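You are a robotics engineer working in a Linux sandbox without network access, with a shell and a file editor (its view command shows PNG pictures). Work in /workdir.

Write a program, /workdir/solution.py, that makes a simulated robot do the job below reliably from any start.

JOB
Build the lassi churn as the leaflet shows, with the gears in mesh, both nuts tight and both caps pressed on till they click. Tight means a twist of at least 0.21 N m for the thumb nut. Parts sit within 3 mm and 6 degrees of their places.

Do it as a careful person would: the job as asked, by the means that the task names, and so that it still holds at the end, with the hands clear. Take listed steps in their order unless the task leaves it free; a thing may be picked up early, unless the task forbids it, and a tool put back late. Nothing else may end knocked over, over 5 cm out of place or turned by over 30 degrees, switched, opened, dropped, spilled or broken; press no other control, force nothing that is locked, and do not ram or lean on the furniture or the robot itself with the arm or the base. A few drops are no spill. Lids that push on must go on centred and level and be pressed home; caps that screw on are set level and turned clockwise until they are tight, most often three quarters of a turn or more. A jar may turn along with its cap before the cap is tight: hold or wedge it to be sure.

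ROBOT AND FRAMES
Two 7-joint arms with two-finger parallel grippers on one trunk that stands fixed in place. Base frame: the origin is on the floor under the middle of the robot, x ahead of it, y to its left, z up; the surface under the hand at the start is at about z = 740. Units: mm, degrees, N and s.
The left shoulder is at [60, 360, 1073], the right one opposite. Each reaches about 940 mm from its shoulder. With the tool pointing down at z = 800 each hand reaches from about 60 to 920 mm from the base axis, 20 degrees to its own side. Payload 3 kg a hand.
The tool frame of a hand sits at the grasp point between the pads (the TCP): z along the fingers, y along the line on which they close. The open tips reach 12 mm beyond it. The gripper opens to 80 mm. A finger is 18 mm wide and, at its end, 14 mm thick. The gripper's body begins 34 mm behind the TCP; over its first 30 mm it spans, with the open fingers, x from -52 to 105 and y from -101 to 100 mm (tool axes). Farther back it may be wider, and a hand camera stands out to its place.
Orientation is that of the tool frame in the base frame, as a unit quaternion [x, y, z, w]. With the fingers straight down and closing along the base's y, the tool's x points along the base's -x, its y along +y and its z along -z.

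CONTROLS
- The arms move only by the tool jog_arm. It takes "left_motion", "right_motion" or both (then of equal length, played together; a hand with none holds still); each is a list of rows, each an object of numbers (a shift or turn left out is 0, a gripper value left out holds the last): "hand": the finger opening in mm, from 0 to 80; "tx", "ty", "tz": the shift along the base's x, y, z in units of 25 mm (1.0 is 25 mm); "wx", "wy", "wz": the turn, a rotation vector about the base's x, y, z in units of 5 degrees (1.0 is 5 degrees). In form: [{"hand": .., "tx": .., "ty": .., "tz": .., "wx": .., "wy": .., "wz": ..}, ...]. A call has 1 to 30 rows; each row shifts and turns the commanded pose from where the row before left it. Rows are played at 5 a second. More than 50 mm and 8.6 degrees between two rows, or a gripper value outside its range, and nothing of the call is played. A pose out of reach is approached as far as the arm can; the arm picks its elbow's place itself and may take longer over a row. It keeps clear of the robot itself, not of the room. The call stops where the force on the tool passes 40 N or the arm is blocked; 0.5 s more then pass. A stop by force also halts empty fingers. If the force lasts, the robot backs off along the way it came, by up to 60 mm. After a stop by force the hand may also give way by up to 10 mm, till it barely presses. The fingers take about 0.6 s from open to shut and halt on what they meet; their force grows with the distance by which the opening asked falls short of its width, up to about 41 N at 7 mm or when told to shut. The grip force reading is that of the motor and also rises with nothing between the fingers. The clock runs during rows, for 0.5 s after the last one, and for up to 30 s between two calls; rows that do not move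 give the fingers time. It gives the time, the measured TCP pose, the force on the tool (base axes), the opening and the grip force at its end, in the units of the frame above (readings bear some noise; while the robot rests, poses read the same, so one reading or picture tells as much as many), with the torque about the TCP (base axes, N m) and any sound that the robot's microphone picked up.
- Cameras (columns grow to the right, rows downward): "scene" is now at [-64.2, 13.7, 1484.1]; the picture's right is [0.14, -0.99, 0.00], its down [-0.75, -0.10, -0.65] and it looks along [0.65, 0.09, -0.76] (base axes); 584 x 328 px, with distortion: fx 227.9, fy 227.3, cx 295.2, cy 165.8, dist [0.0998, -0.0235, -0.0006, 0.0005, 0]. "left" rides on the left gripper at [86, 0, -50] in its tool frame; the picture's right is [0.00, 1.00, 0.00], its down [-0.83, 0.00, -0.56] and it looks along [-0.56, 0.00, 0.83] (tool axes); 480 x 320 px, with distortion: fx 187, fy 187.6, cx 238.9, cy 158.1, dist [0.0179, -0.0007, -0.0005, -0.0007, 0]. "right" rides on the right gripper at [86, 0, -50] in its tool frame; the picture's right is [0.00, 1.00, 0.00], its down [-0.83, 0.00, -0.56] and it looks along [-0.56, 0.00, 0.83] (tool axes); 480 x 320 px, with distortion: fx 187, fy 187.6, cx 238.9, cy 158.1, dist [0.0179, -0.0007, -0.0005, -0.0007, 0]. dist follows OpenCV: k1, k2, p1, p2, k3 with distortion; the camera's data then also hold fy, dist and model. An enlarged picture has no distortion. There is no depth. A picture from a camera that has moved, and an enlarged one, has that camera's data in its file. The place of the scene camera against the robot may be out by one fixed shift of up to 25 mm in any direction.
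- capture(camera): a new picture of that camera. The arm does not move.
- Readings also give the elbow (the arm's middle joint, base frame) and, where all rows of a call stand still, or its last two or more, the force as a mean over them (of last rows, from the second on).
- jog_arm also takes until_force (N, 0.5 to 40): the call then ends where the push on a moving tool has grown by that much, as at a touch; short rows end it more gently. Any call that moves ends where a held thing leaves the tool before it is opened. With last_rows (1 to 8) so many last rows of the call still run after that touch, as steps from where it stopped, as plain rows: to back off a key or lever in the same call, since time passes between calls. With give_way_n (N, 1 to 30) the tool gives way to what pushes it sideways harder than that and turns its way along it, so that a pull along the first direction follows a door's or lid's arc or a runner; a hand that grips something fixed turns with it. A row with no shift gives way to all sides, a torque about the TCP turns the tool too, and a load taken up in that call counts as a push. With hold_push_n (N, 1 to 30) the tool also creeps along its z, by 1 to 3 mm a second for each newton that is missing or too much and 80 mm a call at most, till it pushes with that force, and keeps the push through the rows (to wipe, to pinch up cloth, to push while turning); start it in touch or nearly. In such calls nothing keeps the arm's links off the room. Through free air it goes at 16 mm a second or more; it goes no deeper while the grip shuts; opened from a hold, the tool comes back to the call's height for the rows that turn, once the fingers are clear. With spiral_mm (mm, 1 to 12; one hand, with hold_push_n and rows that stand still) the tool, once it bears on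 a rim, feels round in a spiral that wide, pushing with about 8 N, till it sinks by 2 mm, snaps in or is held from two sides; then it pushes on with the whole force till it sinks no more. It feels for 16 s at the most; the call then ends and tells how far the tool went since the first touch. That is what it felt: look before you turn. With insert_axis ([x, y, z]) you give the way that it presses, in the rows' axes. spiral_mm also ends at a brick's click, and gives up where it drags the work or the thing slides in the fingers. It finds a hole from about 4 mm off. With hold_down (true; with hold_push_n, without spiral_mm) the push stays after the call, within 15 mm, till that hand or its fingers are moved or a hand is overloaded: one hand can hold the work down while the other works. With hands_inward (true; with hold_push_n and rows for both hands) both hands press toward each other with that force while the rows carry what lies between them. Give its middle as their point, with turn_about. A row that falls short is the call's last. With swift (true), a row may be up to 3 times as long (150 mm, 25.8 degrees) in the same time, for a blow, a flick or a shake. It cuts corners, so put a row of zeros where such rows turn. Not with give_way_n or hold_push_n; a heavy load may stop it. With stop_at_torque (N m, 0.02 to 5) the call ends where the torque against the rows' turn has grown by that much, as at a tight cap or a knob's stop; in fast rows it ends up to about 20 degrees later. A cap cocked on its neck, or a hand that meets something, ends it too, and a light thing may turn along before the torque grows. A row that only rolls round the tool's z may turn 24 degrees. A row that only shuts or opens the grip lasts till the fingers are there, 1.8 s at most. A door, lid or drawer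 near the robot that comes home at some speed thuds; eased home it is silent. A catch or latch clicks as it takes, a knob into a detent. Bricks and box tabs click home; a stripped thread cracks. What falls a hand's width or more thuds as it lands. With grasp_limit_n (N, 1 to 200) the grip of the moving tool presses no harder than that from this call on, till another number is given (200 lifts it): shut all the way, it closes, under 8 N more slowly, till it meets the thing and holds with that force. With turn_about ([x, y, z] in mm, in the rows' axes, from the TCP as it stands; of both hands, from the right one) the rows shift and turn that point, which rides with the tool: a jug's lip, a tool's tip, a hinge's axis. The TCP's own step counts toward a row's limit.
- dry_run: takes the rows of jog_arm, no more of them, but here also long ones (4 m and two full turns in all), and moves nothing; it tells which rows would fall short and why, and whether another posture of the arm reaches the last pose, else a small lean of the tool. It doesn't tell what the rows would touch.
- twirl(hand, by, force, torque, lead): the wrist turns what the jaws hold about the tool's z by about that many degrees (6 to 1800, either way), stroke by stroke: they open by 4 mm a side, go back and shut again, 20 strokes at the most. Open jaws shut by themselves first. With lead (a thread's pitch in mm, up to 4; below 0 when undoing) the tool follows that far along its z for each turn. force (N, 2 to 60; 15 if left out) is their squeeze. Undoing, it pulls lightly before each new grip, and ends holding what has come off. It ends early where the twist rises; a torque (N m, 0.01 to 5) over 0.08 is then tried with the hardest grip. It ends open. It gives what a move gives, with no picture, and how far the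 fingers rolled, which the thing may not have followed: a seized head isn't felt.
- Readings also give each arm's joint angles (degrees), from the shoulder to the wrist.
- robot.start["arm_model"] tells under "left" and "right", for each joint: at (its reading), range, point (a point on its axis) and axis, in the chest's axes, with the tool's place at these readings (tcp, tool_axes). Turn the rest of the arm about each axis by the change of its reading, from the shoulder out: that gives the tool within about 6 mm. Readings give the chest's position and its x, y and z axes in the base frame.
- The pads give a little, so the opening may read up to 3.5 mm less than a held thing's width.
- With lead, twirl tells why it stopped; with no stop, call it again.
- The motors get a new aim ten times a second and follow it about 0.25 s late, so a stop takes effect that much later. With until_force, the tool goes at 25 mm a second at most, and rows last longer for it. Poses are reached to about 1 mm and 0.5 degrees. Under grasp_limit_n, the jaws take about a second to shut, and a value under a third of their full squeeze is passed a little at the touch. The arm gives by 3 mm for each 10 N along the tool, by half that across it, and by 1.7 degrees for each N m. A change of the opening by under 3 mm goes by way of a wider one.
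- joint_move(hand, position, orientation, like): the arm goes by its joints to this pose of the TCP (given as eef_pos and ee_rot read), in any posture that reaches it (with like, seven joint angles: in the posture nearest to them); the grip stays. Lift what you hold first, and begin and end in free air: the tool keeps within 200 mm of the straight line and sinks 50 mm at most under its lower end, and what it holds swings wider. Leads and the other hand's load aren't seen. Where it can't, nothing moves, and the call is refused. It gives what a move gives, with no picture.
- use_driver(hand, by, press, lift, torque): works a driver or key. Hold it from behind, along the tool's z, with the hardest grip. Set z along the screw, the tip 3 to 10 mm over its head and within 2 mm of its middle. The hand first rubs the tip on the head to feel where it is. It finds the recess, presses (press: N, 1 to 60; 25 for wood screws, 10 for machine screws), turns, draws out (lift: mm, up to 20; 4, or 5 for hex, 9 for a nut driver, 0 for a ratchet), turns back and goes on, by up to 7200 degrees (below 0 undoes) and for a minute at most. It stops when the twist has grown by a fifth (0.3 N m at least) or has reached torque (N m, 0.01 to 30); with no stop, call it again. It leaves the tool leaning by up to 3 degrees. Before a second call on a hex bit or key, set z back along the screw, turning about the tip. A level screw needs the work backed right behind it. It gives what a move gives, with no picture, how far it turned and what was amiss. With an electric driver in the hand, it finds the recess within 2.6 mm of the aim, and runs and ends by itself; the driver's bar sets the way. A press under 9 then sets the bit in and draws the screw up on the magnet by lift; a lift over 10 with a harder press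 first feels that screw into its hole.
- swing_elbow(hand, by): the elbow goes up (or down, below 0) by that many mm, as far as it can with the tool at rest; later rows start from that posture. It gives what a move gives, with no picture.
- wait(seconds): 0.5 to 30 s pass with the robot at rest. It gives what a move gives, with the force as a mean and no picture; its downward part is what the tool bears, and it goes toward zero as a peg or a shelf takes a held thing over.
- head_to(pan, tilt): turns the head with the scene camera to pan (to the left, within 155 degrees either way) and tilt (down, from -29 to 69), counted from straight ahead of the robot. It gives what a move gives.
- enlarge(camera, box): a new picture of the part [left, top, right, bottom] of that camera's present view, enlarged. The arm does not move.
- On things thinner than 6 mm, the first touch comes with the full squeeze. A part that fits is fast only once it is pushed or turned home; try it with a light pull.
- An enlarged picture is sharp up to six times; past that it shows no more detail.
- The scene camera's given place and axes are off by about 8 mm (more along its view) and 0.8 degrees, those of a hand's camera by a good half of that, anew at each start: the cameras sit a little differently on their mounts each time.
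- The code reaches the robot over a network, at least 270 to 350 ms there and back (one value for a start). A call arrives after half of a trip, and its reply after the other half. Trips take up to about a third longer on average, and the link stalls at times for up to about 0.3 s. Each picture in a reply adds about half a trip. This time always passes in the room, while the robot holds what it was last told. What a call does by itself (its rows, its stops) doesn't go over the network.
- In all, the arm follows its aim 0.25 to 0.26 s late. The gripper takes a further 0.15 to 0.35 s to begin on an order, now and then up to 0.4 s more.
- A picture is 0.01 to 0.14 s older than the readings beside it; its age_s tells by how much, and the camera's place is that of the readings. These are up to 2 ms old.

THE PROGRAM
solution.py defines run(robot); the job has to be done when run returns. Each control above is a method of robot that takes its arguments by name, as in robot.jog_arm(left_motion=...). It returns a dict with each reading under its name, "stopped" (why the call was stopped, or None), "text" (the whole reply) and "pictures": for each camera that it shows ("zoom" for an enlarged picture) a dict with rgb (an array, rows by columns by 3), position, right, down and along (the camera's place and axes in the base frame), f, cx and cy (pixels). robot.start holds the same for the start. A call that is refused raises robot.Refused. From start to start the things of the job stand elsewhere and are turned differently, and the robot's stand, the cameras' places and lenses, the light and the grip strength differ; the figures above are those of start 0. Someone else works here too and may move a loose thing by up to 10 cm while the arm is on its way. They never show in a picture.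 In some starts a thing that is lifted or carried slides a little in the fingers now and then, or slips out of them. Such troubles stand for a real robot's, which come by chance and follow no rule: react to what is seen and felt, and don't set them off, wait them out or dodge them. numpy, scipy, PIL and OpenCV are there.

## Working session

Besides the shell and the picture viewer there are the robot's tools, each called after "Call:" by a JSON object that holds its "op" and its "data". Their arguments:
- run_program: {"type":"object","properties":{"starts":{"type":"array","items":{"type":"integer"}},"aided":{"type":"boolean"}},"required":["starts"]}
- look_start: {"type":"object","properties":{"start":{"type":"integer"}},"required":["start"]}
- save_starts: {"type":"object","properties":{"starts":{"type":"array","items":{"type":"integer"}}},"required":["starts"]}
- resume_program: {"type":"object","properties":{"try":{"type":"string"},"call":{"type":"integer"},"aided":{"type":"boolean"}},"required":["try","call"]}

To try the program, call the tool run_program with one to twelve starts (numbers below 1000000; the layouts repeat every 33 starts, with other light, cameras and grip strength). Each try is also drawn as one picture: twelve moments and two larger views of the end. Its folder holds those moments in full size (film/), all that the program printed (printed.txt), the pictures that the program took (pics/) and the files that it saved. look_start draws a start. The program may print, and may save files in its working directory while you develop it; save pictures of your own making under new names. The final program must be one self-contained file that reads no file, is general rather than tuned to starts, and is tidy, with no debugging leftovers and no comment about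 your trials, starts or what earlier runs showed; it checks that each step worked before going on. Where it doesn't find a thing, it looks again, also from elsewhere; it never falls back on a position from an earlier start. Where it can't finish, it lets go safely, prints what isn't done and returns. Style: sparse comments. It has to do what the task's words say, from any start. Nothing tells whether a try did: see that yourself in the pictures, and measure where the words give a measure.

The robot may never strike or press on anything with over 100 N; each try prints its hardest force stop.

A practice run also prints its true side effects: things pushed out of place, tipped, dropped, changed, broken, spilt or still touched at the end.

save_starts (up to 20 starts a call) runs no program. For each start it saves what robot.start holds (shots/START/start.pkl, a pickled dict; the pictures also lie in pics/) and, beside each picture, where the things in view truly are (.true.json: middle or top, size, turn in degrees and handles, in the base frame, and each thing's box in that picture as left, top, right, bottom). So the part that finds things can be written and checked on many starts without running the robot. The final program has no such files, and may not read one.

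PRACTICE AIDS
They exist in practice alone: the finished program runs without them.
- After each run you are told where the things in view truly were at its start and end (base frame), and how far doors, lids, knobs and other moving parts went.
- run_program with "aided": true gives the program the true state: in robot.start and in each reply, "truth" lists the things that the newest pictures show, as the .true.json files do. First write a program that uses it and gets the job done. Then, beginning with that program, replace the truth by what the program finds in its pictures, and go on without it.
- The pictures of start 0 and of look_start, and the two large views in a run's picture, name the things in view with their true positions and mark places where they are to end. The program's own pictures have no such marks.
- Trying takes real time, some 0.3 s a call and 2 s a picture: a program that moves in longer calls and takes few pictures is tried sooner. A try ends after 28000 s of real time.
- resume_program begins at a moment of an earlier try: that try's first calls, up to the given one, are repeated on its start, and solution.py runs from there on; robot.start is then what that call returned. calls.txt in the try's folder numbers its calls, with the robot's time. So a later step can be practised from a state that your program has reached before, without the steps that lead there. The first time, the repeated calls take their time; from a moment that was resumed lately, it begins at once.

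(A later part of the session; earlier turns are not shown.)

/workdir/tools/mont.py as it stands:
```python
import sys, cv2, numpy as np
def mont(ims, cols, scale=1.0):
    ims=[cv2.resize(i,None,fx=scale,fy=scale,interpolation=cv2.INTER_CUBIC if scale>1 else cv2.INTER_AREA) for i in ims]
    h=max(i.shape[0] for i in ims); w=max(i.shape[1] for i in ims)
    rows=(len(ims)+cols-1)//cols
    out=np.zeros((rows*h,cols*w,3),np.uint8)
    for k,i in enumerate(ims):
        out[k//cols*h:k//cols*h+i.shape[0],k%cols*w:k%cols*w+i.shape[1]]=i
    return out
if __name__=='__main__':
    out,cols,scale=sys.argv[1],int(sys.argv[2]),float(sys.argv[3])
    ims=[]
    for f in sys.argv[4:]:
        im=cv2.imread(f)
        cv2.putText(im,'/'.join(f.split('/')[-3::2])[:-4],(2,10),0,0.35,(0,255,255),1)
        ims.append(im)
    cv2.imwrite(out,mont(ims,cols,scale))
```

```bash
cd /workdir && cat src/f_bench.py
```

```text
# ---------------------------------------------------------------- seeing, fetching and carrying parts

ORDER = ("base", "pot", "shaft", "wheel", "spacer", "wheel", "lid", "pillar", "pillar", "bridge", "nut", "nut",
         "collar", "bush", "pinion", "crank", "blue cap", "red cap")
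GRIPS = {"pot": (2.5, 76), "shaft": (8, 140), "wheel": (22, 22.5), "spacer": (20, 14), "lid": (30, 23),
         "pillar": (28, 109), "bridge": (36, 15), "nut": (28, 15.5), "bush": (23, 24), "collar": (24, 13.5),
         "pinion": (22, 23.5), "crank": (22, 23.5), "blue cap": (18, 15), "red cap": (18, 15)}
KEYED = {"wheel": range(0, 60, 5), "pinion": range(0, 180, 4), "crank": range(0, 360, 5), "bridge": (0, 180)}


class Part:
    def __init__(self, kind):
        self.kind, self.shape, self.look = kind, SHAPES[kind], LOOKS[kind]
        self.width, self.grip_height = GRIPS.get(kind, (0, 0))
        self.height = self.shape.cloud[:, 2].max()
        self.pose, self.fitted = None, False

    def at(self, x=0.0, y=0.0, z=0.0):
        return carry(self.pose, (x, y, z))

    def holds(self):
        """Poses of the tool, in the part's frame, by which it can be held."""
        yaws = {"bridge": (0, 180), "crank": (-24, -12, 0, 12, 24, 156, 204)}.get(self.kind, range(0, 360, 10))
        for yaw, lean in grid(yaws, range(-36, 37, 6)):
            height = self.grip_height + 12 * (np.cos(np.radians(lean)) - 1) + 8 * abs(np.sin(np.radians(lean)))
            spots = {"pot": (49 * heading(yaw + 90), 49 * heading(yaw - 90)),
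                     "bridge": (-44 * heading(0),)}.get(self.kind, (np.zeros(3),))
            for spot in spots:
                yield tool_at(spot + height * UP, yaw, lean)


class Bench:
    """The two arms and what is known of the things on the table."""

    def __init__(self, robot):
        self.arms = [Arm(robot, "left"), Arm(robot, "right")]
        self.parts = [Part(kind) for kind in ORDER]
        self.base, self.pot, self.shaft = self.parts[:3]
        self.leaflets, self.holder = [], None

    def others(self, *parts):
        return [part for part in self.parts if part.pose is not None and part not in parts]

    def cloud(self, near, *without):
        clouds = [carry(part.pose, part.shape.cloud) for part in self.others(*without)]
        up, across = grid(np.arange(0.0, 300, 6), np.linspace(-1, 1, 70) * (LEAFLET / 2 + 4)).T
        clouds += [np.c_[x - 10 + 0.5 * up, y + across, TABLE + 0.87 * up] for x, y in self.leaflets]
        if self.holder is not None:
            clouds.append(carry(self.holder, HOLDER.cloud))
        cloud = np.concatenate(clouds)
        return cloud[length(cloud[:, :2] - near[:2]) < 200]

    def cover(self, near, *without):
        close = [part for part in self.others(*without) if length((part.at() - near)[:2]) < 110 + part.look.spread]
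        return sum((part.shape.blank().placed(part.pose) for part in close), Shape())

    # ---- calibration and survey

    def calibrate_on_pads(self):
        """Finds each hand camera's true place from the picture of its own finger pads."""
        move_both(self.arms, [tool_at((380, 200 * arm.sign, 1020), 0, -40) for arm in self.arms], 80)
        for arm in self.arms:
            arm.pad_views = [arm.picture((left, 195, left + 120, 295)) for left in (90, 270)]
            for view in arm.pad_views:
                view.tool, view.camera, view.fingers = np.eye(4), MOUNT, Shape()
            T, support = locate(arm.pad_views, open_pads(), np.eye(4), [8, 8, 8, 0.3, 0.3, 0.3], (17, 15, 17), step=1.5)
            arm.mount = inverse(T) @ MOUNT

    def calibrate_on_base(self, arm):
        """Refines the camera's axes from views of the base taken at several turns of the hand."""
        views = []
        for twist in (-70, 10, 90):
            yaw = bearing(self.base.at() - arm.shoulder) - twist * arm.sign
            self.travel(arm, arm.within_reach(tool_at(self.base.at(z=235) - 15 * heading(yaw), yaw)))
            views.append(arm.look(self.base.at(z=18), 72))
        self.base.pose, support = locate(views, self.base.shape, self.base.pose, [8, 8, 1, 0, 0, 3], (8, 8, 0))
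        pads, start, guess = open_pads(), inverse(MOUNT) @ arm.mount, self.base.pose

        def place(x):
            back = inverse(MOUNT @ pose(x[:3], x[3:6]))
            return [back] * 2 + [back @ inverse(view.tool) @ shifted(guess, x[6:]) for view in views]

        shots = [(view, pads, None) for view in arm.pad_views] + [(view, RING, view.fingers.placed(inverse(guess))) for view in views]
        x, support = settle(shots, place, [8, 8, 8, 0.4, 0.4, 0.4, 5, 5, 1.5],
                            np.r_[start[:3, 3], turn_of(start), 0, 0, 0], (2, 1.6, 1.2, 0.8, 0.5, 0.4, 0.4))
        note('cal', arm.side, np.r_[start[:3, 3], turn_of(start)], x, round(support, 2), guess[:3, 3] + x[6:])  #D
        arm.mount = MOUNT @ pose(x[:3], x[3:6])
        self.base.pose = shifted(guess, x[6:])

    def survey(self):
        views = []
        for x, y in ((370, 440), (550, 440), (730, 440), (730, 190), (550, 190), (370, 190)):
            move_both(self.arms, [tool_at((x, y - across, 1080), 0) for across in (0, 510)], 80)
            views += [arm.picture((90, 0, 390, 200)) for arm in self.arms]
        move_both(self.arms, [arm.rest for arm in self.arms])
        chart = Chart(views)
        self.leaflets = chart.leaflets()
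        loose = [part for kind in LOOKS for part in self.parts if part.kind == kind and not part.fitted]
        for part in loose:
            part.pose = None
        for part in loose:
            part.pose, likeness = chart.find(part.kind, self.vacant(chart.places, 8))
            note('survey', part.kind, part.at(), round(yaw_of(part.pose)), round(float(likeness), 2), quiet=True)  #D
            if part.kind == "shaft":
                self.holder = part.pose

    def vacant(self, places, margin, *without):
        free = np.ones(places.shape[:-1], bool)
        for x, y in self.leaflets:
            free &= (places[..., 0] < x - 5 - margin) | (abs(places[..., 1] - y) > LEAFLET / 2 + margin)
        for part in self.others(*without):
            local = (places - part.at()[:2]) @ turn((0, 0, yaw_of(part.pose)))[:2, :2]
            if part.kind in BOARDS:
                free &= (abs(local) - margin > BOARDS[part.kind]).any(-1)
            else:
                free &= length(local) > part.look.spread + margin
        return free

    # ---- moving about

    def safe_height(self, arm):
        skyline = max([TABLE + 165] + [part.at(z=part.height)[2] for part in self.others(arm.load)])
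        hang = arm.aim[2, 3] - carry(arm.aim @ arm.held, arm.load.shape.cloud)[:, 2].min() if arm.load else 15
        return skyline + 22 + hang

    def travel(self, arm, goal, opening=None):
        """Goes up, across and down to the goal, after the other arm has made room."""
        for other in self.arms:
            if other is not arm and goal is not arm.rest and length((other.aim - other.rest)[:3, 3]) > 30:
                self.travel(other, other.rest)
        height = self.safe_height(arm)
        over = [arm.within_reach(at_height(T, max(height + 50 * max(0, -T[2, 0]), T[2, 3]))) for T in (arm.aim, goal)]
        if not arm.move(*over, goal, opening=opening) and length((arm.pose - goal)[:3, 3]) > 8:
            raise Trouble(f"the {arm.side} hand did not get to its place")
        note('   at', arm.side, arm.split(goal), 'joints', arm.joints, quiet=True)  #D

    # ---- picking

    def effort(self, arm, tool, opening, cloud):
        strain = arm.strain(tool) + arm.strain(shifted(tool, 30 * UP))
        if not np.isfinite(strain):
            return np.inf
        room = clearance(tool, opening, cloud)
        return strain / 2 + 0.6 * (180 - tilt_of(tool)) + max(20 - room, 0) ** 2 / 8 + 100 * (room < 2)

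    def best_seat(self, arm, part, held, seats, cloud):
        efforts = [self.effort(arm, seat @ inverse(held), part.width + 12, cloud) for seat in seats]
        return min(efforts), seats[np.argmin(efforts)]

    def seat_cloud(self, part, seat):
        """What the hand must miss at a seat, leaving out the pin between its fingers and the floor under them."""
        cloud = self.cloud(seat[:3, 3], part)
        local = cloud - seat[:3, 3]
        return cloud[(length(local[:, :2]) > 11) & (local[:, 2] > 3)]

    def choose_grasp(self, part, seats, arms):
        cloud, cover = self.cloud(part.at(), part), self.cover(part.at(), part)
        options = []
        for hold in part.holds():
            tool = part.pose @ hold
            for arm in arms:
                effort = self.effort(arm, tool, part.width + 22, cloud)
                if np.isfinite(effort) and (part.kind != "crank" or clearance(hold, 22, part.shape.above(21).cloud) > 1.5):
                    effort += 30 * cover.hides(carry(tool, MOUNT[:3, 3]) + 40 * UP, part.at(z=part.height / 2)[None])[0]
                    options.append((effort + abs(arm.twist(tool) - arm.twist(arm.aim)) / 60, arm, hold))
        best, cloud = (np.inf, None, None), self.seat_cloud(part, seats[0])
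        for effort, arm, hold in sorted(options, key=lambda option: option[0])[:40]:
            if effort < best[0]:
                effort += self.best_seat(arm, part, inverse(hold), seats, cloud)[0]
                best = min(best, (effort, arm, hold), key=lambda option: option[0])
        if best[1] is None:
            raise Trouble(f"the {part.kind} is out of reach")
        note('grasp', part.kind, best[1].side, best[1].split(part.pose @ best[2]), round(best[0], 1))  #D
        return best[1:]

    def sight(self, arm, part, sweep, turns=(0,)):
        """Measures a part that stands on the table; true if it is where it was thought to be."""
        shape, guess = (FLANGE + HOLDER, self.holder) if part is self.shaft else (part.shape, part.pose)
        view = arm.look(carry(guess, shape.cloud), sweep + 4)
        T, support = locate([view], shape, guess, [20, 20, 0.3, 0, 0, 999 * (part.kind in KEYED)], (sweep, sweep, 0),
                            [(0, 0, yaw) for yaw in turns], cover=self.cover(part.at(), part))
        if support > 0.45:
            part.pose = T
            if part is self.shaft:
                self.holder = T
                self.sight_shaft(arm)
        return support > 0.45

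    def sight_shaft(self, arm):
        """Measures where the top of the standing shaft leans to and how its flats are turned."""
        pivot = self.shaft.at(z=10)
        top, guess = pivot + 149 * UP, upright(pivot - 10 * UP, yaw_of(self.shaft.pose))
        view = arm.look([top, top - 20 * UP], 13)
        T, support = locate([view], SHAFT_BAR.above(120), guess, [8, 8, 0.3, 1.5, 1.5, 99], (8, 8, 0),
                            [(0, 0, yaw) for yaw in range(-30, 30, 10)], pose(top), self.cover(top, self.shaft), 0.5)
        lean = swing(UP, unit(carry(T, 159 * UP) - pivot))
        self.shaft.pose = pose(pivot, lean) @ upright(-10 * UP, yaw_of(T))

    def pick(self, part, seats):
        arm, hold = self.choose_grasp(part, seats, self.arms)
        opening = part.width + 22
        self.travel(arm, arm.within_reach(at_height(part.pose @ hold, self.safe_height(arm) + 15)), 80)
        arm.unwind()
        if not self.sight(arm, part, 12, KEYED.get(part.kind, (0,))):
            raise Trouble(f"the {part.kind} is not where it was")
        arm, hold = self.choose_grasp(part, seats, [arm])
        self.travel(arm, shifted(part.pose @ hold, 35 * UP), opening)
        if not self.sight(arm, part, 3):
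            raise Trouble(f"the {part.kind} is not where it was")
        arm.move(shifted(part.pose @ hold, 28 * UP), part.pose @ hold, speed=25, until_force=8)
        arm.grip(0)
        note('gripped', part.kind, arm.opening, arm.force)  #D
        if not part.width - 3.5 < arm.opening < part.width + 1.5:
            raise Trouble(f"the {part.kind} is not in the fingers")
        arm.load, arm.held = part, inverse(hold)
        if part is self.shaft:
            arm.held = arm.held @ upright((0, 0, 0), wrap(yaw_of(hold) + 30, 60))
        self.inspect(arm)
        arm.move(shifted(arm.aim, 26 * UP), speed=50)
        return arm

    def inspect(self, arm):
        """Measures how the held part sits in the fingers."""
        part = arm.load
        view = arm.look(carry(arm.aim @ arm.held, part.shape.cloud), 5)
        T, support = locate([view], part.shape, view.tool @ arm.held, [2, 0.5, 2, 0.7, 3, 3], (3, 0, 3), frame=view.tool)
        change = inverse(view.tool) @ T @ inverse(arm.held)
        note('held', part.kind, change[:3, 3], turn_of(change), round(support, 2), arm.opening)  #D
        arm.held = inverse(view.tool) @ T
        part.pose = T
```

```bash
cd /workdir && cat src/g_job.py; cat dev/debug.py; cat tools/build.py
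```

```text
# ---------------------------------------------------------------- the steps of the leaflet

class Churn(Bench):
    def bring(self, arm, seats, lift):
        """Carries the held part to a point above the seat that suits the hand best."""
        part = arm.load
        _, seat = self.best_seat(arm, part, arm.held, seats, self.seat_cloud(part, seats[0]))
        self.travel(arm, arm.within_reach(shifted(seat, lift * UP) @ inverse(arm.held)))
        self.inspect(arm)
        return seat

    def lower(self, arm, seat, force=5.0, speed=15):
        """Lowers the held part toward a pose and gives the height that it is still short by."""
        goal = seat @ inverse(arm.held)
        arm.move(at_height(goal, arm.aim[2, 3]), speed=100)
        arm.move(goal, speed=speed, until_force=force)
        note('lowered', arm.load.kind, (arm.pose - goal)[:3, 3], arm.force, arm.reply[arm.side + '_wrist_torque'])  #D
        return (arm.pose - goal)[2, 3]

    def release(self, arm, seat):
        part = arm.load
        arm.grip(part.width + 12)
        part.pose, arm.load = seat, None
        arm.move(shifted(arm.aim, 45 * UP), speed=100)

    def check(self, arm, part):
        view = arm.look(carry(part.pose, part.shape.cloud), 8)
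        part.pose, support = locate([view], part.shape, part.pose, [2, 2, 8, 2, 2, 20], (3, 3, 6), cover=self.cover(part.at(), part))
        part.fitted = True

    def seats(self, point, first=0.0, step=10):
        return [upright(point, first + yaw) for yaw in range(0, 360, step)]

    def fit_pot(self, part):
        seats = self.seats(self.base.at(z=BOARD))
        arm = self.pick(part, seats)
        seat = self.bring(arm, seats, 40)
        view = arm.look(self.base.at(z=BOARD), 70)
        self.base.pose, support = locate([view], self.base.shape, self.base.pose, [5, 5, 0.5, 0, 0, 2], (4, 4, 0), cover=drum(51, 0, 88).blank().placed(part.pose))
        seat = pose(self.base.at(z=BOARD), seat[:3, :3])
        self.lower(arm, shifted(seat, -5 * UP))
        self.release(arm, seat)
        self.check(arm, part)

    def fit_shaft(self, part):
        seats = self.seats(self.pot.at(z=4))
        arm = self.pick(part, seats)
        seat = self.bring(arm, seats, 45)
        view = arm.look(self.pot.at(z=35), 25)
        T, support = locate([view], SOCKET, self.pot.pose, [3, 3, 0.3, 0, 0, 0], (3, 3, 0))
        seat = pose(carry(T, (0, 0, 4)), seat[:3, :3])
        self.lower(arm, shifted(seat, -4 * UP))
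        self.release(arm, seat)
        self.check(arm, part)

    def fit_on_shaft(self, part, height):
        drop = part.grip_height + PALM - 3
        seats = self.seats(self.shaft.at(z=159 - drop), yaw_of(self.shaft.pose), 60 if part.kind == "wheel" else 10)
        arm = self.pick(part, seats)
        _, seat = self.best_seat(arm, part, arm.held, seats, self.seat_cloud(part, seats[0]))
        tool = shifted(seat, (drop + 22) * UP) @ inverse(arm.held)
        self.travel(arm, arm.within_reach(shifted(tool, -64 * unit(tool[:3, 0] * [1, 1, 0]))))
        self.inspect(arm)
        self.sight_shaft(arm)
        yaw = yaw_of(seat) + wrap(yaw_of(self.shaft.pose) - yaw_of(seat), 60) * (part.kind == "wheel")
        arm.move(upright(self.shaft.at(z=159) + 8 * UP, yaw) @ inverse(arm.held), speed=100)
        arm.look(self.shaft.at(z=159), 25)
        if self.lower(arm, upright(self.shaft.at(z=159) - 20 * UP, yaw), 4, 10) > 3:
            raise Trouble("stuck")
        self.lower(arm, at_height(upright(self.pot.at(), yaw), seat[2, 3] - 8), 6, 15)
        arm.look(self.shaft.at(z=139), 35)
        self.release(arm, upright(self.pot.at(z=height), yaw))
        self.check(arm, part)

    def aside(self, arm, seats, lift, back, side=0.0):
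        part = arm.load
        _, seat = self.best_seat(arm, part, arm.held, seats, self.seat_cloud(part, seats[0]))
        tool = shifted(seat, lift * UP) @ inverse(arm.held)
        self.travel(arm, arm.within_reach(shifted(tool, side * tool[:3, 1] - back * unit(tool[:3, 0] * [1, 1, 0]))))
        self.inspect(arm)
        return seat

    def sight_rod(self, arm, x):
        top = self.base.at(x, z=ROD_TOP)
        view = arm.look([top, top - 12 * UP], 12)
        T, support = locate([view], ROD.above(140), self.base.pose @ pose((x, 0, 0)), [8, 8, 0, 0, 0, 0], (6, 6, 0),
                            cover=self.cover(top, self.base), step=0.5)
        return carry(T, ROD_TOP * UP)

    def fit_pillar(self, part, x):
        seats = self.seats(self.base.at(x, z=BOARD))
        arm = self.pick(part, seats)
        seat = self.aside(arm, seats, 160, 35)
        top = self.sight_rod(arm, x)
        over = pose(top, seat[:3, :3])
        arm.move(shifted(over, 6 * UP) @ inverse(arm.held), speed=100)
        if self.lower(arm, shifted(over, -12 * UP), 4, 10) > 3:
            raise Trouble("stuck")
        self.lower(arm, at_height(over, seat[2, 3] + 8), 6, 25)
        self.lower(arm, at_height(over, seat[2, 3] - 3), 4, 10)
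        self.release(arm, seat)
        self.check(arm, part)

    def fit_bridge(self, part):
        seats = self.seats(self.base.at(z=134), yaw_of(self.base.pose), 180)
        arm = self.pick(part, seats)
        seat = self.aside(arm, seats, 140, 0, 75)
        a, b = (self.sight_rod(arm, x) for x in (-ROD_SPAN, ROD_SPAN))
        note('rods', a, b, length(a - b))  #D
        over = upright((a + b) / 2, yaw_of(seat) + wrap(bearing(b - a) - yaw_of(seat), 180))
        arm.move(shifted(over, 45 * UP) @ inverse(arm.held), shifted(over, 28 * UP) @ inverse(arm.held), speed=100)
        self.inspect(arm)
        self.lower(arm, shifted(over, 4 * UP), 4, 15)
        arm.look(a, 15), arm.look(b, 15)
        if self.lower(arm, at_height(over, seat[2, 3] - 3), 5, 10) > 6:
            raise Trouble("stuck")
        self.release(arm, at_height(over, seat[2, 3]))
        self.check(arm, part)

    def fit_nut(self, part, x):
        seats = self.seats(self.base.at(x, z=148))
        arm = self.pick(part, seats)
        seat = self.aside(arm, seats, 50, 45)
        top = self.sight_rod(arm, x)
        over = pose(top, seat[:3, :3])
        arm.move(shifted(over, 30 * UP) @ inverse(arm.held), shifted(over, 6 * UP) @ inverse(arm.held), speed=100)
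        self.lower(arm, at_height(over, seat[2, 3] - 2), 4, 6)
        part.pose = over
        self.tighten(arm, part)

    def tighten(self, arm, part):
        for k in range(3):
            arm.work("twirl", by=1440, lead=1.25, torque=0.3)
            note(arm.reply["text"][-300:].split("head pan")[1], arm.reply["stopped"], arm.split(arm.pose), arm.force, arm.opening)  #D
            part.pose = at_height(part.pose, arm.pose[2, 3] - 15.5)
            self.check(arm, part)
            if arm.reply["fingers rolled"] < 1400:
                break
        self.release(arm, part.pose)

    def sight_axle(self, arm):
        bridge = self.parts[9]
        top = bridge.at(AXLE_SPAN, z=50)
        view = arm.look([top, top - 15 * UP], 12)
        T, support = locate([view], AXLE.above(25), bridge.pose, [8, 8, 0, 0, 0, 0], (6, 6, 0),
                            cover=self.cover(top, bridge), step=0.5)
        return carry(T, (AXLE_SPAN, 0, 50))

    def fit_top(self, part, x, height):
        bridge, pinion = self.parts[9], self.parts[14]
        first, step = 0, 10
        if part.kind == "pinion":
            first, step = yaw_of(self.shaft.pose), 60
        if part.kind == "crank":
            line = yaw_of(bridge.pose)
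            first, step = line - wrap(yaw_of(pinion.pose) - line, 36) * 10 / 24, 15
        seats = self.seats(bridge.at(x, z=height), first, step)
        if part.kind == "crank":
            seats = seats[:4] + seats[-3:]
        arm = self.pick(part, seats)
        seat = self.aside(arm, seats, (85 if "cap" in part.kind else 75) - height, 60)
        if x:
            top = self.sight_axle(arm)
        else:
            self.sight_shaft(arm)
            top = self.shaft.at(z=159)
        over = upright(top, yaw_of(seat) + wrap(yaw_of(self.shaft.pose) - yaw_of(seat), 60) * (part.kind == "pinion"))
        arm.move(at_height(over @ inverse(arm.held), arm.aim[2, 3]), shifted(over, 6 * UP) @ inverse(arm.held), speed=100)
        if "cap" in part.kind:
            self.lower(arm, at_height(over, seat[2, 3] - 4), 4, 5)
            arm.look(top, 20)
            for k in range(6):
                arm.move(shifted(arm.aim, -2 * UP), speed=5, until_force=30)
                note('push', arm.pose[2, 3], arm.force, arm.reply["text"].split("head pan")[1])  #D
                if abs(arm.force[2]) > 28:
                    break
            self.inspect(arm)
            arm.move(shifted(arm.aim, 0.3 * abs(arm.force[2]) * UP), speed=15)
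        else:
            if self.lower(arm, shifted(over, -17 * UP), 4, 10) > 3:
                raise Trouble("stuck")
            if part.kind == "bush":
                over = pose(seat[:3, 3], over[:3, :3])
            self.lower(arm, at_height(over, seat[2, 3] - 3), 5, 10)
        self.release(arm, at_height(over, seat[2, 3]))
        self.check(arm, part)

    def build(self):
        if not restore(self):  #D
            self.prepare()
        checkpoint(self)  #D
        steps = [(self.fit_pot,), (self.fit_shaft,)] + [(self.fit_on_shaft, height) for height in (26, 44, 56, 82)]
        steps += [(self.fit_pillar, ROD_SPAN), (self.fit_pillar, -ROD_SPAN), (self.fit_bridge,), (self.fit_nut, ROD_SPAN), (self.fit_nut, -ROD_SPAN)]
        steps += [(self.fit_top, *place) for place in ((51, 14), (0, 3), (0, 22), (51, 22), (0, 42), (51, 41))]
        if self.arms[1].load:
            self.tighten(self.arms[1], self.arms[1].load)
        for part, (step, *values) in zip(self.parts[1:], steps):
            if not part.fitted:
                step(part, *values)
                checkpoint(self)  #D

    def prepare(self):
        self.calibrate_on_pads()
        self.survey()
        for arm in self.arms[::-1]:
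            self.calibrate_on_base(arm)
        self.base.fitted = True


def run(robot):
    Churn(robot).build()


# ---- debug layer
import pickle as _pk, sys as _sys, traceback as _tb, base64 as _b64, zlib as _zl
np.set_printoptions(precision=1, suppress=True, linewidth=220)
_L = dict(views=[], fits=[], notes=[], calls=0, clock=0, cps=[], replies=[])
_N = {'churn base':'base','churn pot':'pot','churn shaft':'shaft','paddle wheel':'wheel','paddle spacer':'spacer','pot lid':'lid','pillar':'pillar','bridge':'bridge','shaft bush':'bush','axle collar':'collar','small gear':'pinion','crank gear':'crank','thumb nut':'nut','shaft cap':'blue cap','axle cap':'red cap'}
def note(*a, quiet=False):
    _L['notes'].append(('. ' if quiet else '') + f"[{_L['calls']} {_L['clock']:.0f}s] " + ' '.join(str(x) for x in a))
def log_view(arm, view, reply):
    view.id = len(_L['views']); view.truth = reply.get('truth')
    _L['views'].append(dict(pic={k: v for k, v in reply['pictures']['zoom'].items() if k != 'rgb'}, mount=arm.mount, opening=arm.opening,
                            side=arm.side, aim=arm.aim, call=_L['calls'], truth=view.truth))
_locate = locate
def locate(views, shape, guess, spread, sweep=(0, 0, 0), turns=((0, 0, 0),), frame=None, cover=None, step=1.0):
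    T, s = _locate(views, shape, guess, spread, sweep, turns, frame, cover, step)
    f = _sys._getframe(1); kind = getattr(f.f_locals.get('part'), 'kind', ''); tag = f.f_code.co_name + ' ' + kind
    _L['fits'].append(dict(tag=tag, views=[v.id for v in views], edges=shape.edges.astype(np.float32), solids=shape.solids, guess=guess, T=T, s=s,
                           cover=cover.solids if cover else [], args=(spread, sweep, list(turns), frame), step=step))
    tr = [(t['centre'], t['foot_top_z'], t['yaw'], t['tilt']) for t in views[-1].truth or [] if _N.get(t['name']) == (kind or 'shaft') and np.hypot(*(np.array(t['centre'][:2]) - T[:2, 3])) < 30]
    note(f"  fit{len(_L['fits'])-1}", tag, T[:3, 3], round(yaw_of(T), 1), 'tilt', round(tilt_of(T), 1), 'd', (T - guess)[:3, 3], round(s, 2), *tr)
    return T, s
def _state(b):
    simple = lambda o: {k: v for k, v in vars(o).items() if k not in ('reply', 'pad_views', 'parts', 'arms') and isinstance(v, (np.ndarray, list, tuple, bool, int, float, type(None), dict, set))}
    return dict(bench=simple(b), parts=[simple(p) for p in b.parts], arms=[dict(simple(a), load=b.parts.index(a.load) if a.load else None) for a in b.arms])
def checkpoint(b):
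    _L['cps'].append((_L['calls'], _pk.dumps(_state(b)))); note('=== checkpoint', [p.kind for p in b.parts if not p.fitted][:1])
def restore(b):
    if not _RESUME: return False
    _L['calls'], s = _pk.loads(_zl.decompress(_b64.b64decode(_RESUME))); s = _pk.loads(s)
    vars(b).update(s['bench'])
    for p, d in zip(b.parts, s['parts']): vars(p).update({k: d[k] for k in d if k not in ('width', 'grip_height', 'height')})
    for a, d in zip(b.arms, s['arms']): vars(a).update(d); a.load = None if d['load'] is None else b.parts[d['load']]
    return True
class _Robot:
    def __init__(self, r): self._r, self.start, self.Refused = r, r.start, r.Refused
    def __getattr__(self, name):
        def call(**kw):
            _L['calls'] += 1
            r = getattr(self._r, name)(**kw)
            _L['clock'] = r.get('clock', _L['clock'])
            _L['replies'].append((_L['calls'], name, {k: v for k, v in kw.items() if 'motion' not in k}, {k: v for k, v in r.items() if k not in ('pictures', 'truth')}))
            extra = {k: v for k, v in r.items() if k not in ('stopped', 'text', 'clock', 'truth', 'pictures', 'stops so far') and not k.startswith(('left', 'right', 'chest', 'head', 'stopped in row'))}
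            if extra and name != 'enlarge': note('   reply', name, extra)
            return r
        return call
_run = run
def run(robot):
    try: _run(_Robot(robot))
    except Exception: note(_tb.format_exc()); print(_tb.format_exc()[-100:])
    finally:
        open('notes.txt', 'w').write('\n'.join(_L['notes']) + '\n'); _pk.dump(_L, open('log.pkl', 'wb'))
"""build.py [final | dev [rundir call]] [+extra.py]"""
import sys,glob,pickle,zlib,base64
args=[a for a in sys.argv[1:] if a[0]!='+']; extra=[a[1:] for a in sys.argv[1:] if a[0]=='+']
src=''.join(open(f).read() for f in sorted(glob.glob('/workdir/src/*.py')))
if args[:1]==['final']: src=''.join(l for l in src.splitlines(True) if not l.rstrip().endswith('#D'))
else:
    res=''
    if len(args)>2:
        cp=[c for c in pickle.load(open(args[1]+'/log.pkl','rb'))['cps'] if c[0]==int(args[2])][-1]
        res=base64.b64encode(zlib.compress(pickle.dumps(cp))).decode()
    src+=''.join('\n'+open(f).read() for f in extra)+open('/workdir/dev/debug.py').read()+f'_RESUME={res!r}\n'
compile(src,'solution.py','exec'); open('/workdir/solution.py','w').write(src); print(src.count('\n'),'lines')
```

```bash
cd /workdir && cat tools/common.py tools/show.py tools/ed.py tools/truth.py tools/t7.py; cat tools/n; ls runs; ls runs/014*; ls shots | tr '\n' ' '
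```

```text
import sys,glob,pickle,time,os
sys.path.insert(0,'/workdir/tools')
from mont import mont
for f in sorted(glob.glob('/workdir/src/*.py')): exec(compile(open(f).read(),f,'exec'))
np.set_printoptions(precision=2,suppress=True,linewidth=200)
def overlay(view,shape,T,cover=None,text='',gain=1.3,im=None):
    if im is None: im=np.clip(255*(view.rgb[...,::-1]/255.)**(1/gain),0,255).astype(np.uint8).copy()
    c=(view.fingers+(cover or Shape())).placed(inverse(T)) if cover is not False else None
    tr=Trace(view,shape,inverse(view.camera)@T,c)
    for p,w in zip(tr.pixels,tr.weight): im[int(round(p[1])),int(round(p[0]))]=(0,255,0) if w>.7 else (255,255,0)
    cv2.putText(im,text,(2,12),0,.42,(0,255,255))
    return im
def xmount(x): return MOUNT@pose(x[:3],x[3:])
M0={'right':xmount(np.array([3.882,3.984,1.295,-0.543,-0.359,0.236])),'left':xmount(np.array([-2.231,-4.016,2.617,0.474,0.021,-0.053]))}
def padcal(E,side):
    vs=[View(e['pic'],MOUNT,80) for e in E if e['side']==side and e['tag'] in('padl','padr')]
    for v in vs: v.camera=MOUNT; v.fingers=Shape()
    T,s=locate(vs,open_pads(),np.eye(4),[8,8,8,.3,.3,.3],(16,14,16),step=1.5)
    return inverse(T)@MOUNT
def survey_views(d):
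    E=pickle.load(open(d+'/pics.pkl','rb'))
    M={s:padcal(E,s) for s in('left','right')}
    return [View(e['pic'],M[e['side']],80) for e in E if e['tag']=='survey'],E
NAMES={'churn base':'base','churn pot':'pot','churn shaft':'shaft','paddle wheel':'wheel','paddle spacer':'spacer','pot lid':'lid','pillar':'pillar','bridge':'bridge','shaft bush':'bush','axle collar':'collar','small gear':'pinion','crank gear':'crank','thumb nut':'nut'}
def truths(E):
    out={}
    for e in E:
        for t in e.get('truth') or []:
            if t['name'] in NAMES and not any(k[0]==NAMES[t['name']] and abs(k[1]-t['centre'][0])+abs(k[2]-t['centre'][1])<8 for k in out): out[(NAMES[t['name']],*t['centre'][:2])]=t['yaw']
    return out
def surveys():
    for d,(ps,tr) in pickle.load(open('/workdir/view/surveys.pkl','rb')).items():
        yield d,[View(p,m,80) for p,m in ps],tr
def note(*a,**k): pass
class Log:
    def __init__(s,d):
        s.d=d=d if '/' in d else glob.glob(f'/workdir/runs/{d}')[0]; s.L=pickle.load(open(d+'/log.pkl','rb')); s.fits=s.L['fits']
        s.files=sorted(glob.glob(d+'/pics/*_zoom.png'),key=lambda f:int(os.path.basename(f).split('_')[0]))[-len(s.L['views']):]
    def view(s,i):
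        e=s.L['views'][i]; v=View(dict(e['pic'],rgb=cv2.imread(s.files[i])[...,::-1].copy()),e['mount'],e['opening']); v.e=e; return v
    def fit(s,i):
        f=s.fits[i]; return [s.view(j) for j in f['views']],Shape(f['edges'],f['solids']),Shape((),f['cover']),f
def dimfit(fn,m,groups,reaches=(4,3,2,1.2,.8,.5,.4),msig=5):
    """groups: (views,T,spread,cover); fits shape dims m and the poses"""
    m0=m=np.array(m,float); X=np.zeros((len(groups),6)); n=len(m)
    for reach in reaches:
        sh=fn(m); dP=[(fn(m+.01*np.eye(n)[k]).edges[:,:3]-sh.edges[:,:3])/.01 for k in range(n)]
        from scipy.spatial import cKDTree; tree=cKDTree(sh.edges[:,:3])
        sig=np.concatenate([np.zeros(n)+msig]+[np.maximum(g[2],1e-4) for g in groups]); N=np.diag(sig**-2.); b=-np.r_[m-m0,X.ravel()]/sig**2; sup=[]
        for gi,(views,T0,spread,cover) in enumerate(groups):
            P=lambda x:pose(T0[:3,3]+x[:3],turn(x[3:])@T0[:3,:3])
            for v in views:
                C=inverse(v.camera); T=C@P(X[gi]); tr=Trace(v,sh,T,(v.fingers+(cover or Shape())).placed(inverse(P(X[gi]))))
                if len(tr.points)<8: continue
                idx=tree.query(tr.points)[1]; w=max(reach*tr.scale,2+reach); off,tru=tr.snap(w)
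                J=[v.pixels(carry(T,tr.points+.01*d[idx])) for d in dP]+[v.pixels(carry(C@P(X[gi]+.01*e),tr.points)) for e in np.eye(6)]
                J=((np.array(J)-tr.pixels)*tr.normals).sum(-1).T/.01; W=.15*tr.weight*tru/(1+(2.5*off/w)**2); ii=np.r_[0:n,n+6*gi:n+6*gi+6]
                N[np.ix_(ii,ii)]+=J.T*W@J; b[ii]+=J.T*W@off; sup.append(tr.weight@(tru*(abs(off)<.7*w))/tr.weight.sum())
        d=np.linalg.solve(N,b); m=m+d[:n]; X+=d[n:].reshape(-1,6)
    print('m',m,'+-',np.sqrt(np.diag(np.linalg.inv(N)))[:n],'support',np.round(np.mean(sup),2),np.round(np.min(sup),2)); return m,X
"""show.py run cols scale items...  (item: N or N-M fit, vN view)"""
exec(open('/workdir/tools/common.py').read())
G=Log(sys.argv[1]); ims=[]
for a in sys.argv[4:]:
    if '_start' in a: G=Log(a); continue
    r=[int(x) for x in a.lstrip('v').split('-')]
    for i in range(r[0],r[-1]+1):
        if a[0]=='v':
            if i<len(G.files): im=np.clip(255*(G.view(i).rgb[...,::-1]/255.)**(1/1.3),0,255).astype(np.uint8).copy(); cv2.putText(im,f'v{i}',(2,12),0,.42,(0,255,255)); ims.append(im)
        elif i<len(G.fits):
            vs,sh,cov,f=G.fit(i)
            ims+=[overlay(v,sh,f['T'],cov,f"{i} v{j} {f['tag']} {f['s']:.2f}") for v,j in zip(vs,f['views'])]
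cv2.imwrite('/workdir/view/a.png',mont(ims,int(sys.argv[2]),float(sys.argv[3])))
import glob
def rep(a,b,n=1):
    fs=[f for f in sorted(glob.glob('/workdir/src/*.py')) if a in open(f).read()]
    assert len(fs)==1,(len(fs),a)
    s=open(fs[0]).read(); assert s.count(a)==n or n==0,(s.count(a),a); open(fs[0],'w').write(s.replace(a,b))
def redef(name,new):
    """replace the def (function or method) of that name"""
    import re
    hits=[(f,m) for f in sorted(glob.glob('/workdir/src/*.py')) for m in re.finditer(r'^( *)def '+name+r'\(',open(f).read(),re.M)]
    assert len(hits)==1,(name,len(hits))
    f,m=hits[0]; s=open(f).read(); ind=len(m.group(1))
    e=re.compile(r'\n+(?= {0,%d}\S)|\n*\Z'%ind).search(s,m.end())
    new=new.strip('\n')
    open(f,'w').write(s[:m.start()]+new+s[e.start():] if new else s[:m.start()].rstrip('\n')+s[e.start():])
import json,glob,pickle
def truth(s):
    out=[];seen=set()
    for c in ('scene','left','right'):
        for t in json.load(open(f'/workdir/shots/{s}/pics/000_{c}.true.json'))['things']:
            k=(t['name'],tuple(t.get('centre',t.get('top'))))
            if k not in seen: seen.add(k); out.append(t)
    return out
exec(open('/workdir/tools/common.py').read())
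R={k:[] for k in LOOKS}
for d,vs,tr in surveys():
    c=Chart(vs)
    for k,look in LOOKS.items():
        m=c.likeness(look); good=[];bad=[]
        for i in range(4):
            j=np.unravel_index(m.argmax(),m.shape); p=c.places[j]; s=m[j]; m[length(c.places-p)<20]=-9
            dd,kk=min((length(p-q[1:]),q[0]) for q in tr)
            if kk==k and dd<6: good.append((s,dd))
            elif 'cap' in k and dd>25 and not good: good.append((s,0))
            else: bad.append((round(float(s),2),kk if dd<45 else tuple(p.astype(int).tolist()),d[-2:]))
        if len(good)<(2 if k in('wheel','nut','pillar') else 1): good.append((-1,0))
        R[k].append((min(g[0] for g in good),max(g[1] for g in good),bad[0]))
for k,v in R.items(): print(k,np.sort([a[0] for a in v])[[0,1,8]],round(max(a[1] for a in v),1),sorted([a[2] for a in v],key=lambda a:-a[0])[:4])
#!/bin/bash
# n run [from-call] [lines]
grep -v '^\. ' /workdir/runs/$1/notes.txt | awk -v f=${2:-0} '{c=substr($1,2)+0} /^\[/{on=(c>=f)} on' | grep -v '^  ' | head -${3:-200} | sed 's/  */ /g; s/\.0,/,/g; s/\.0\]/]/g' | cut -c1-170
002_start1
003_start0
004_start0
006_start0
007_start0
008_start0
008_start11
008_start18
008_start5
009_start1
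009_start10
009_start12
009_start13
009_start14
009_start2
009_start3
009_start4
009_start6
009_start7
009_start8
009_start9
010_start0
011_start0
012_start0
013_start0
014_start0
calls.txt
film
film.png
log.pkl
notes.txt
pics
printed.txt
solution.py
0 1 10 11 12 13 14 15 16 17 18 19 2 3 33 38 4 44 5 6 7 71 8 9 
```

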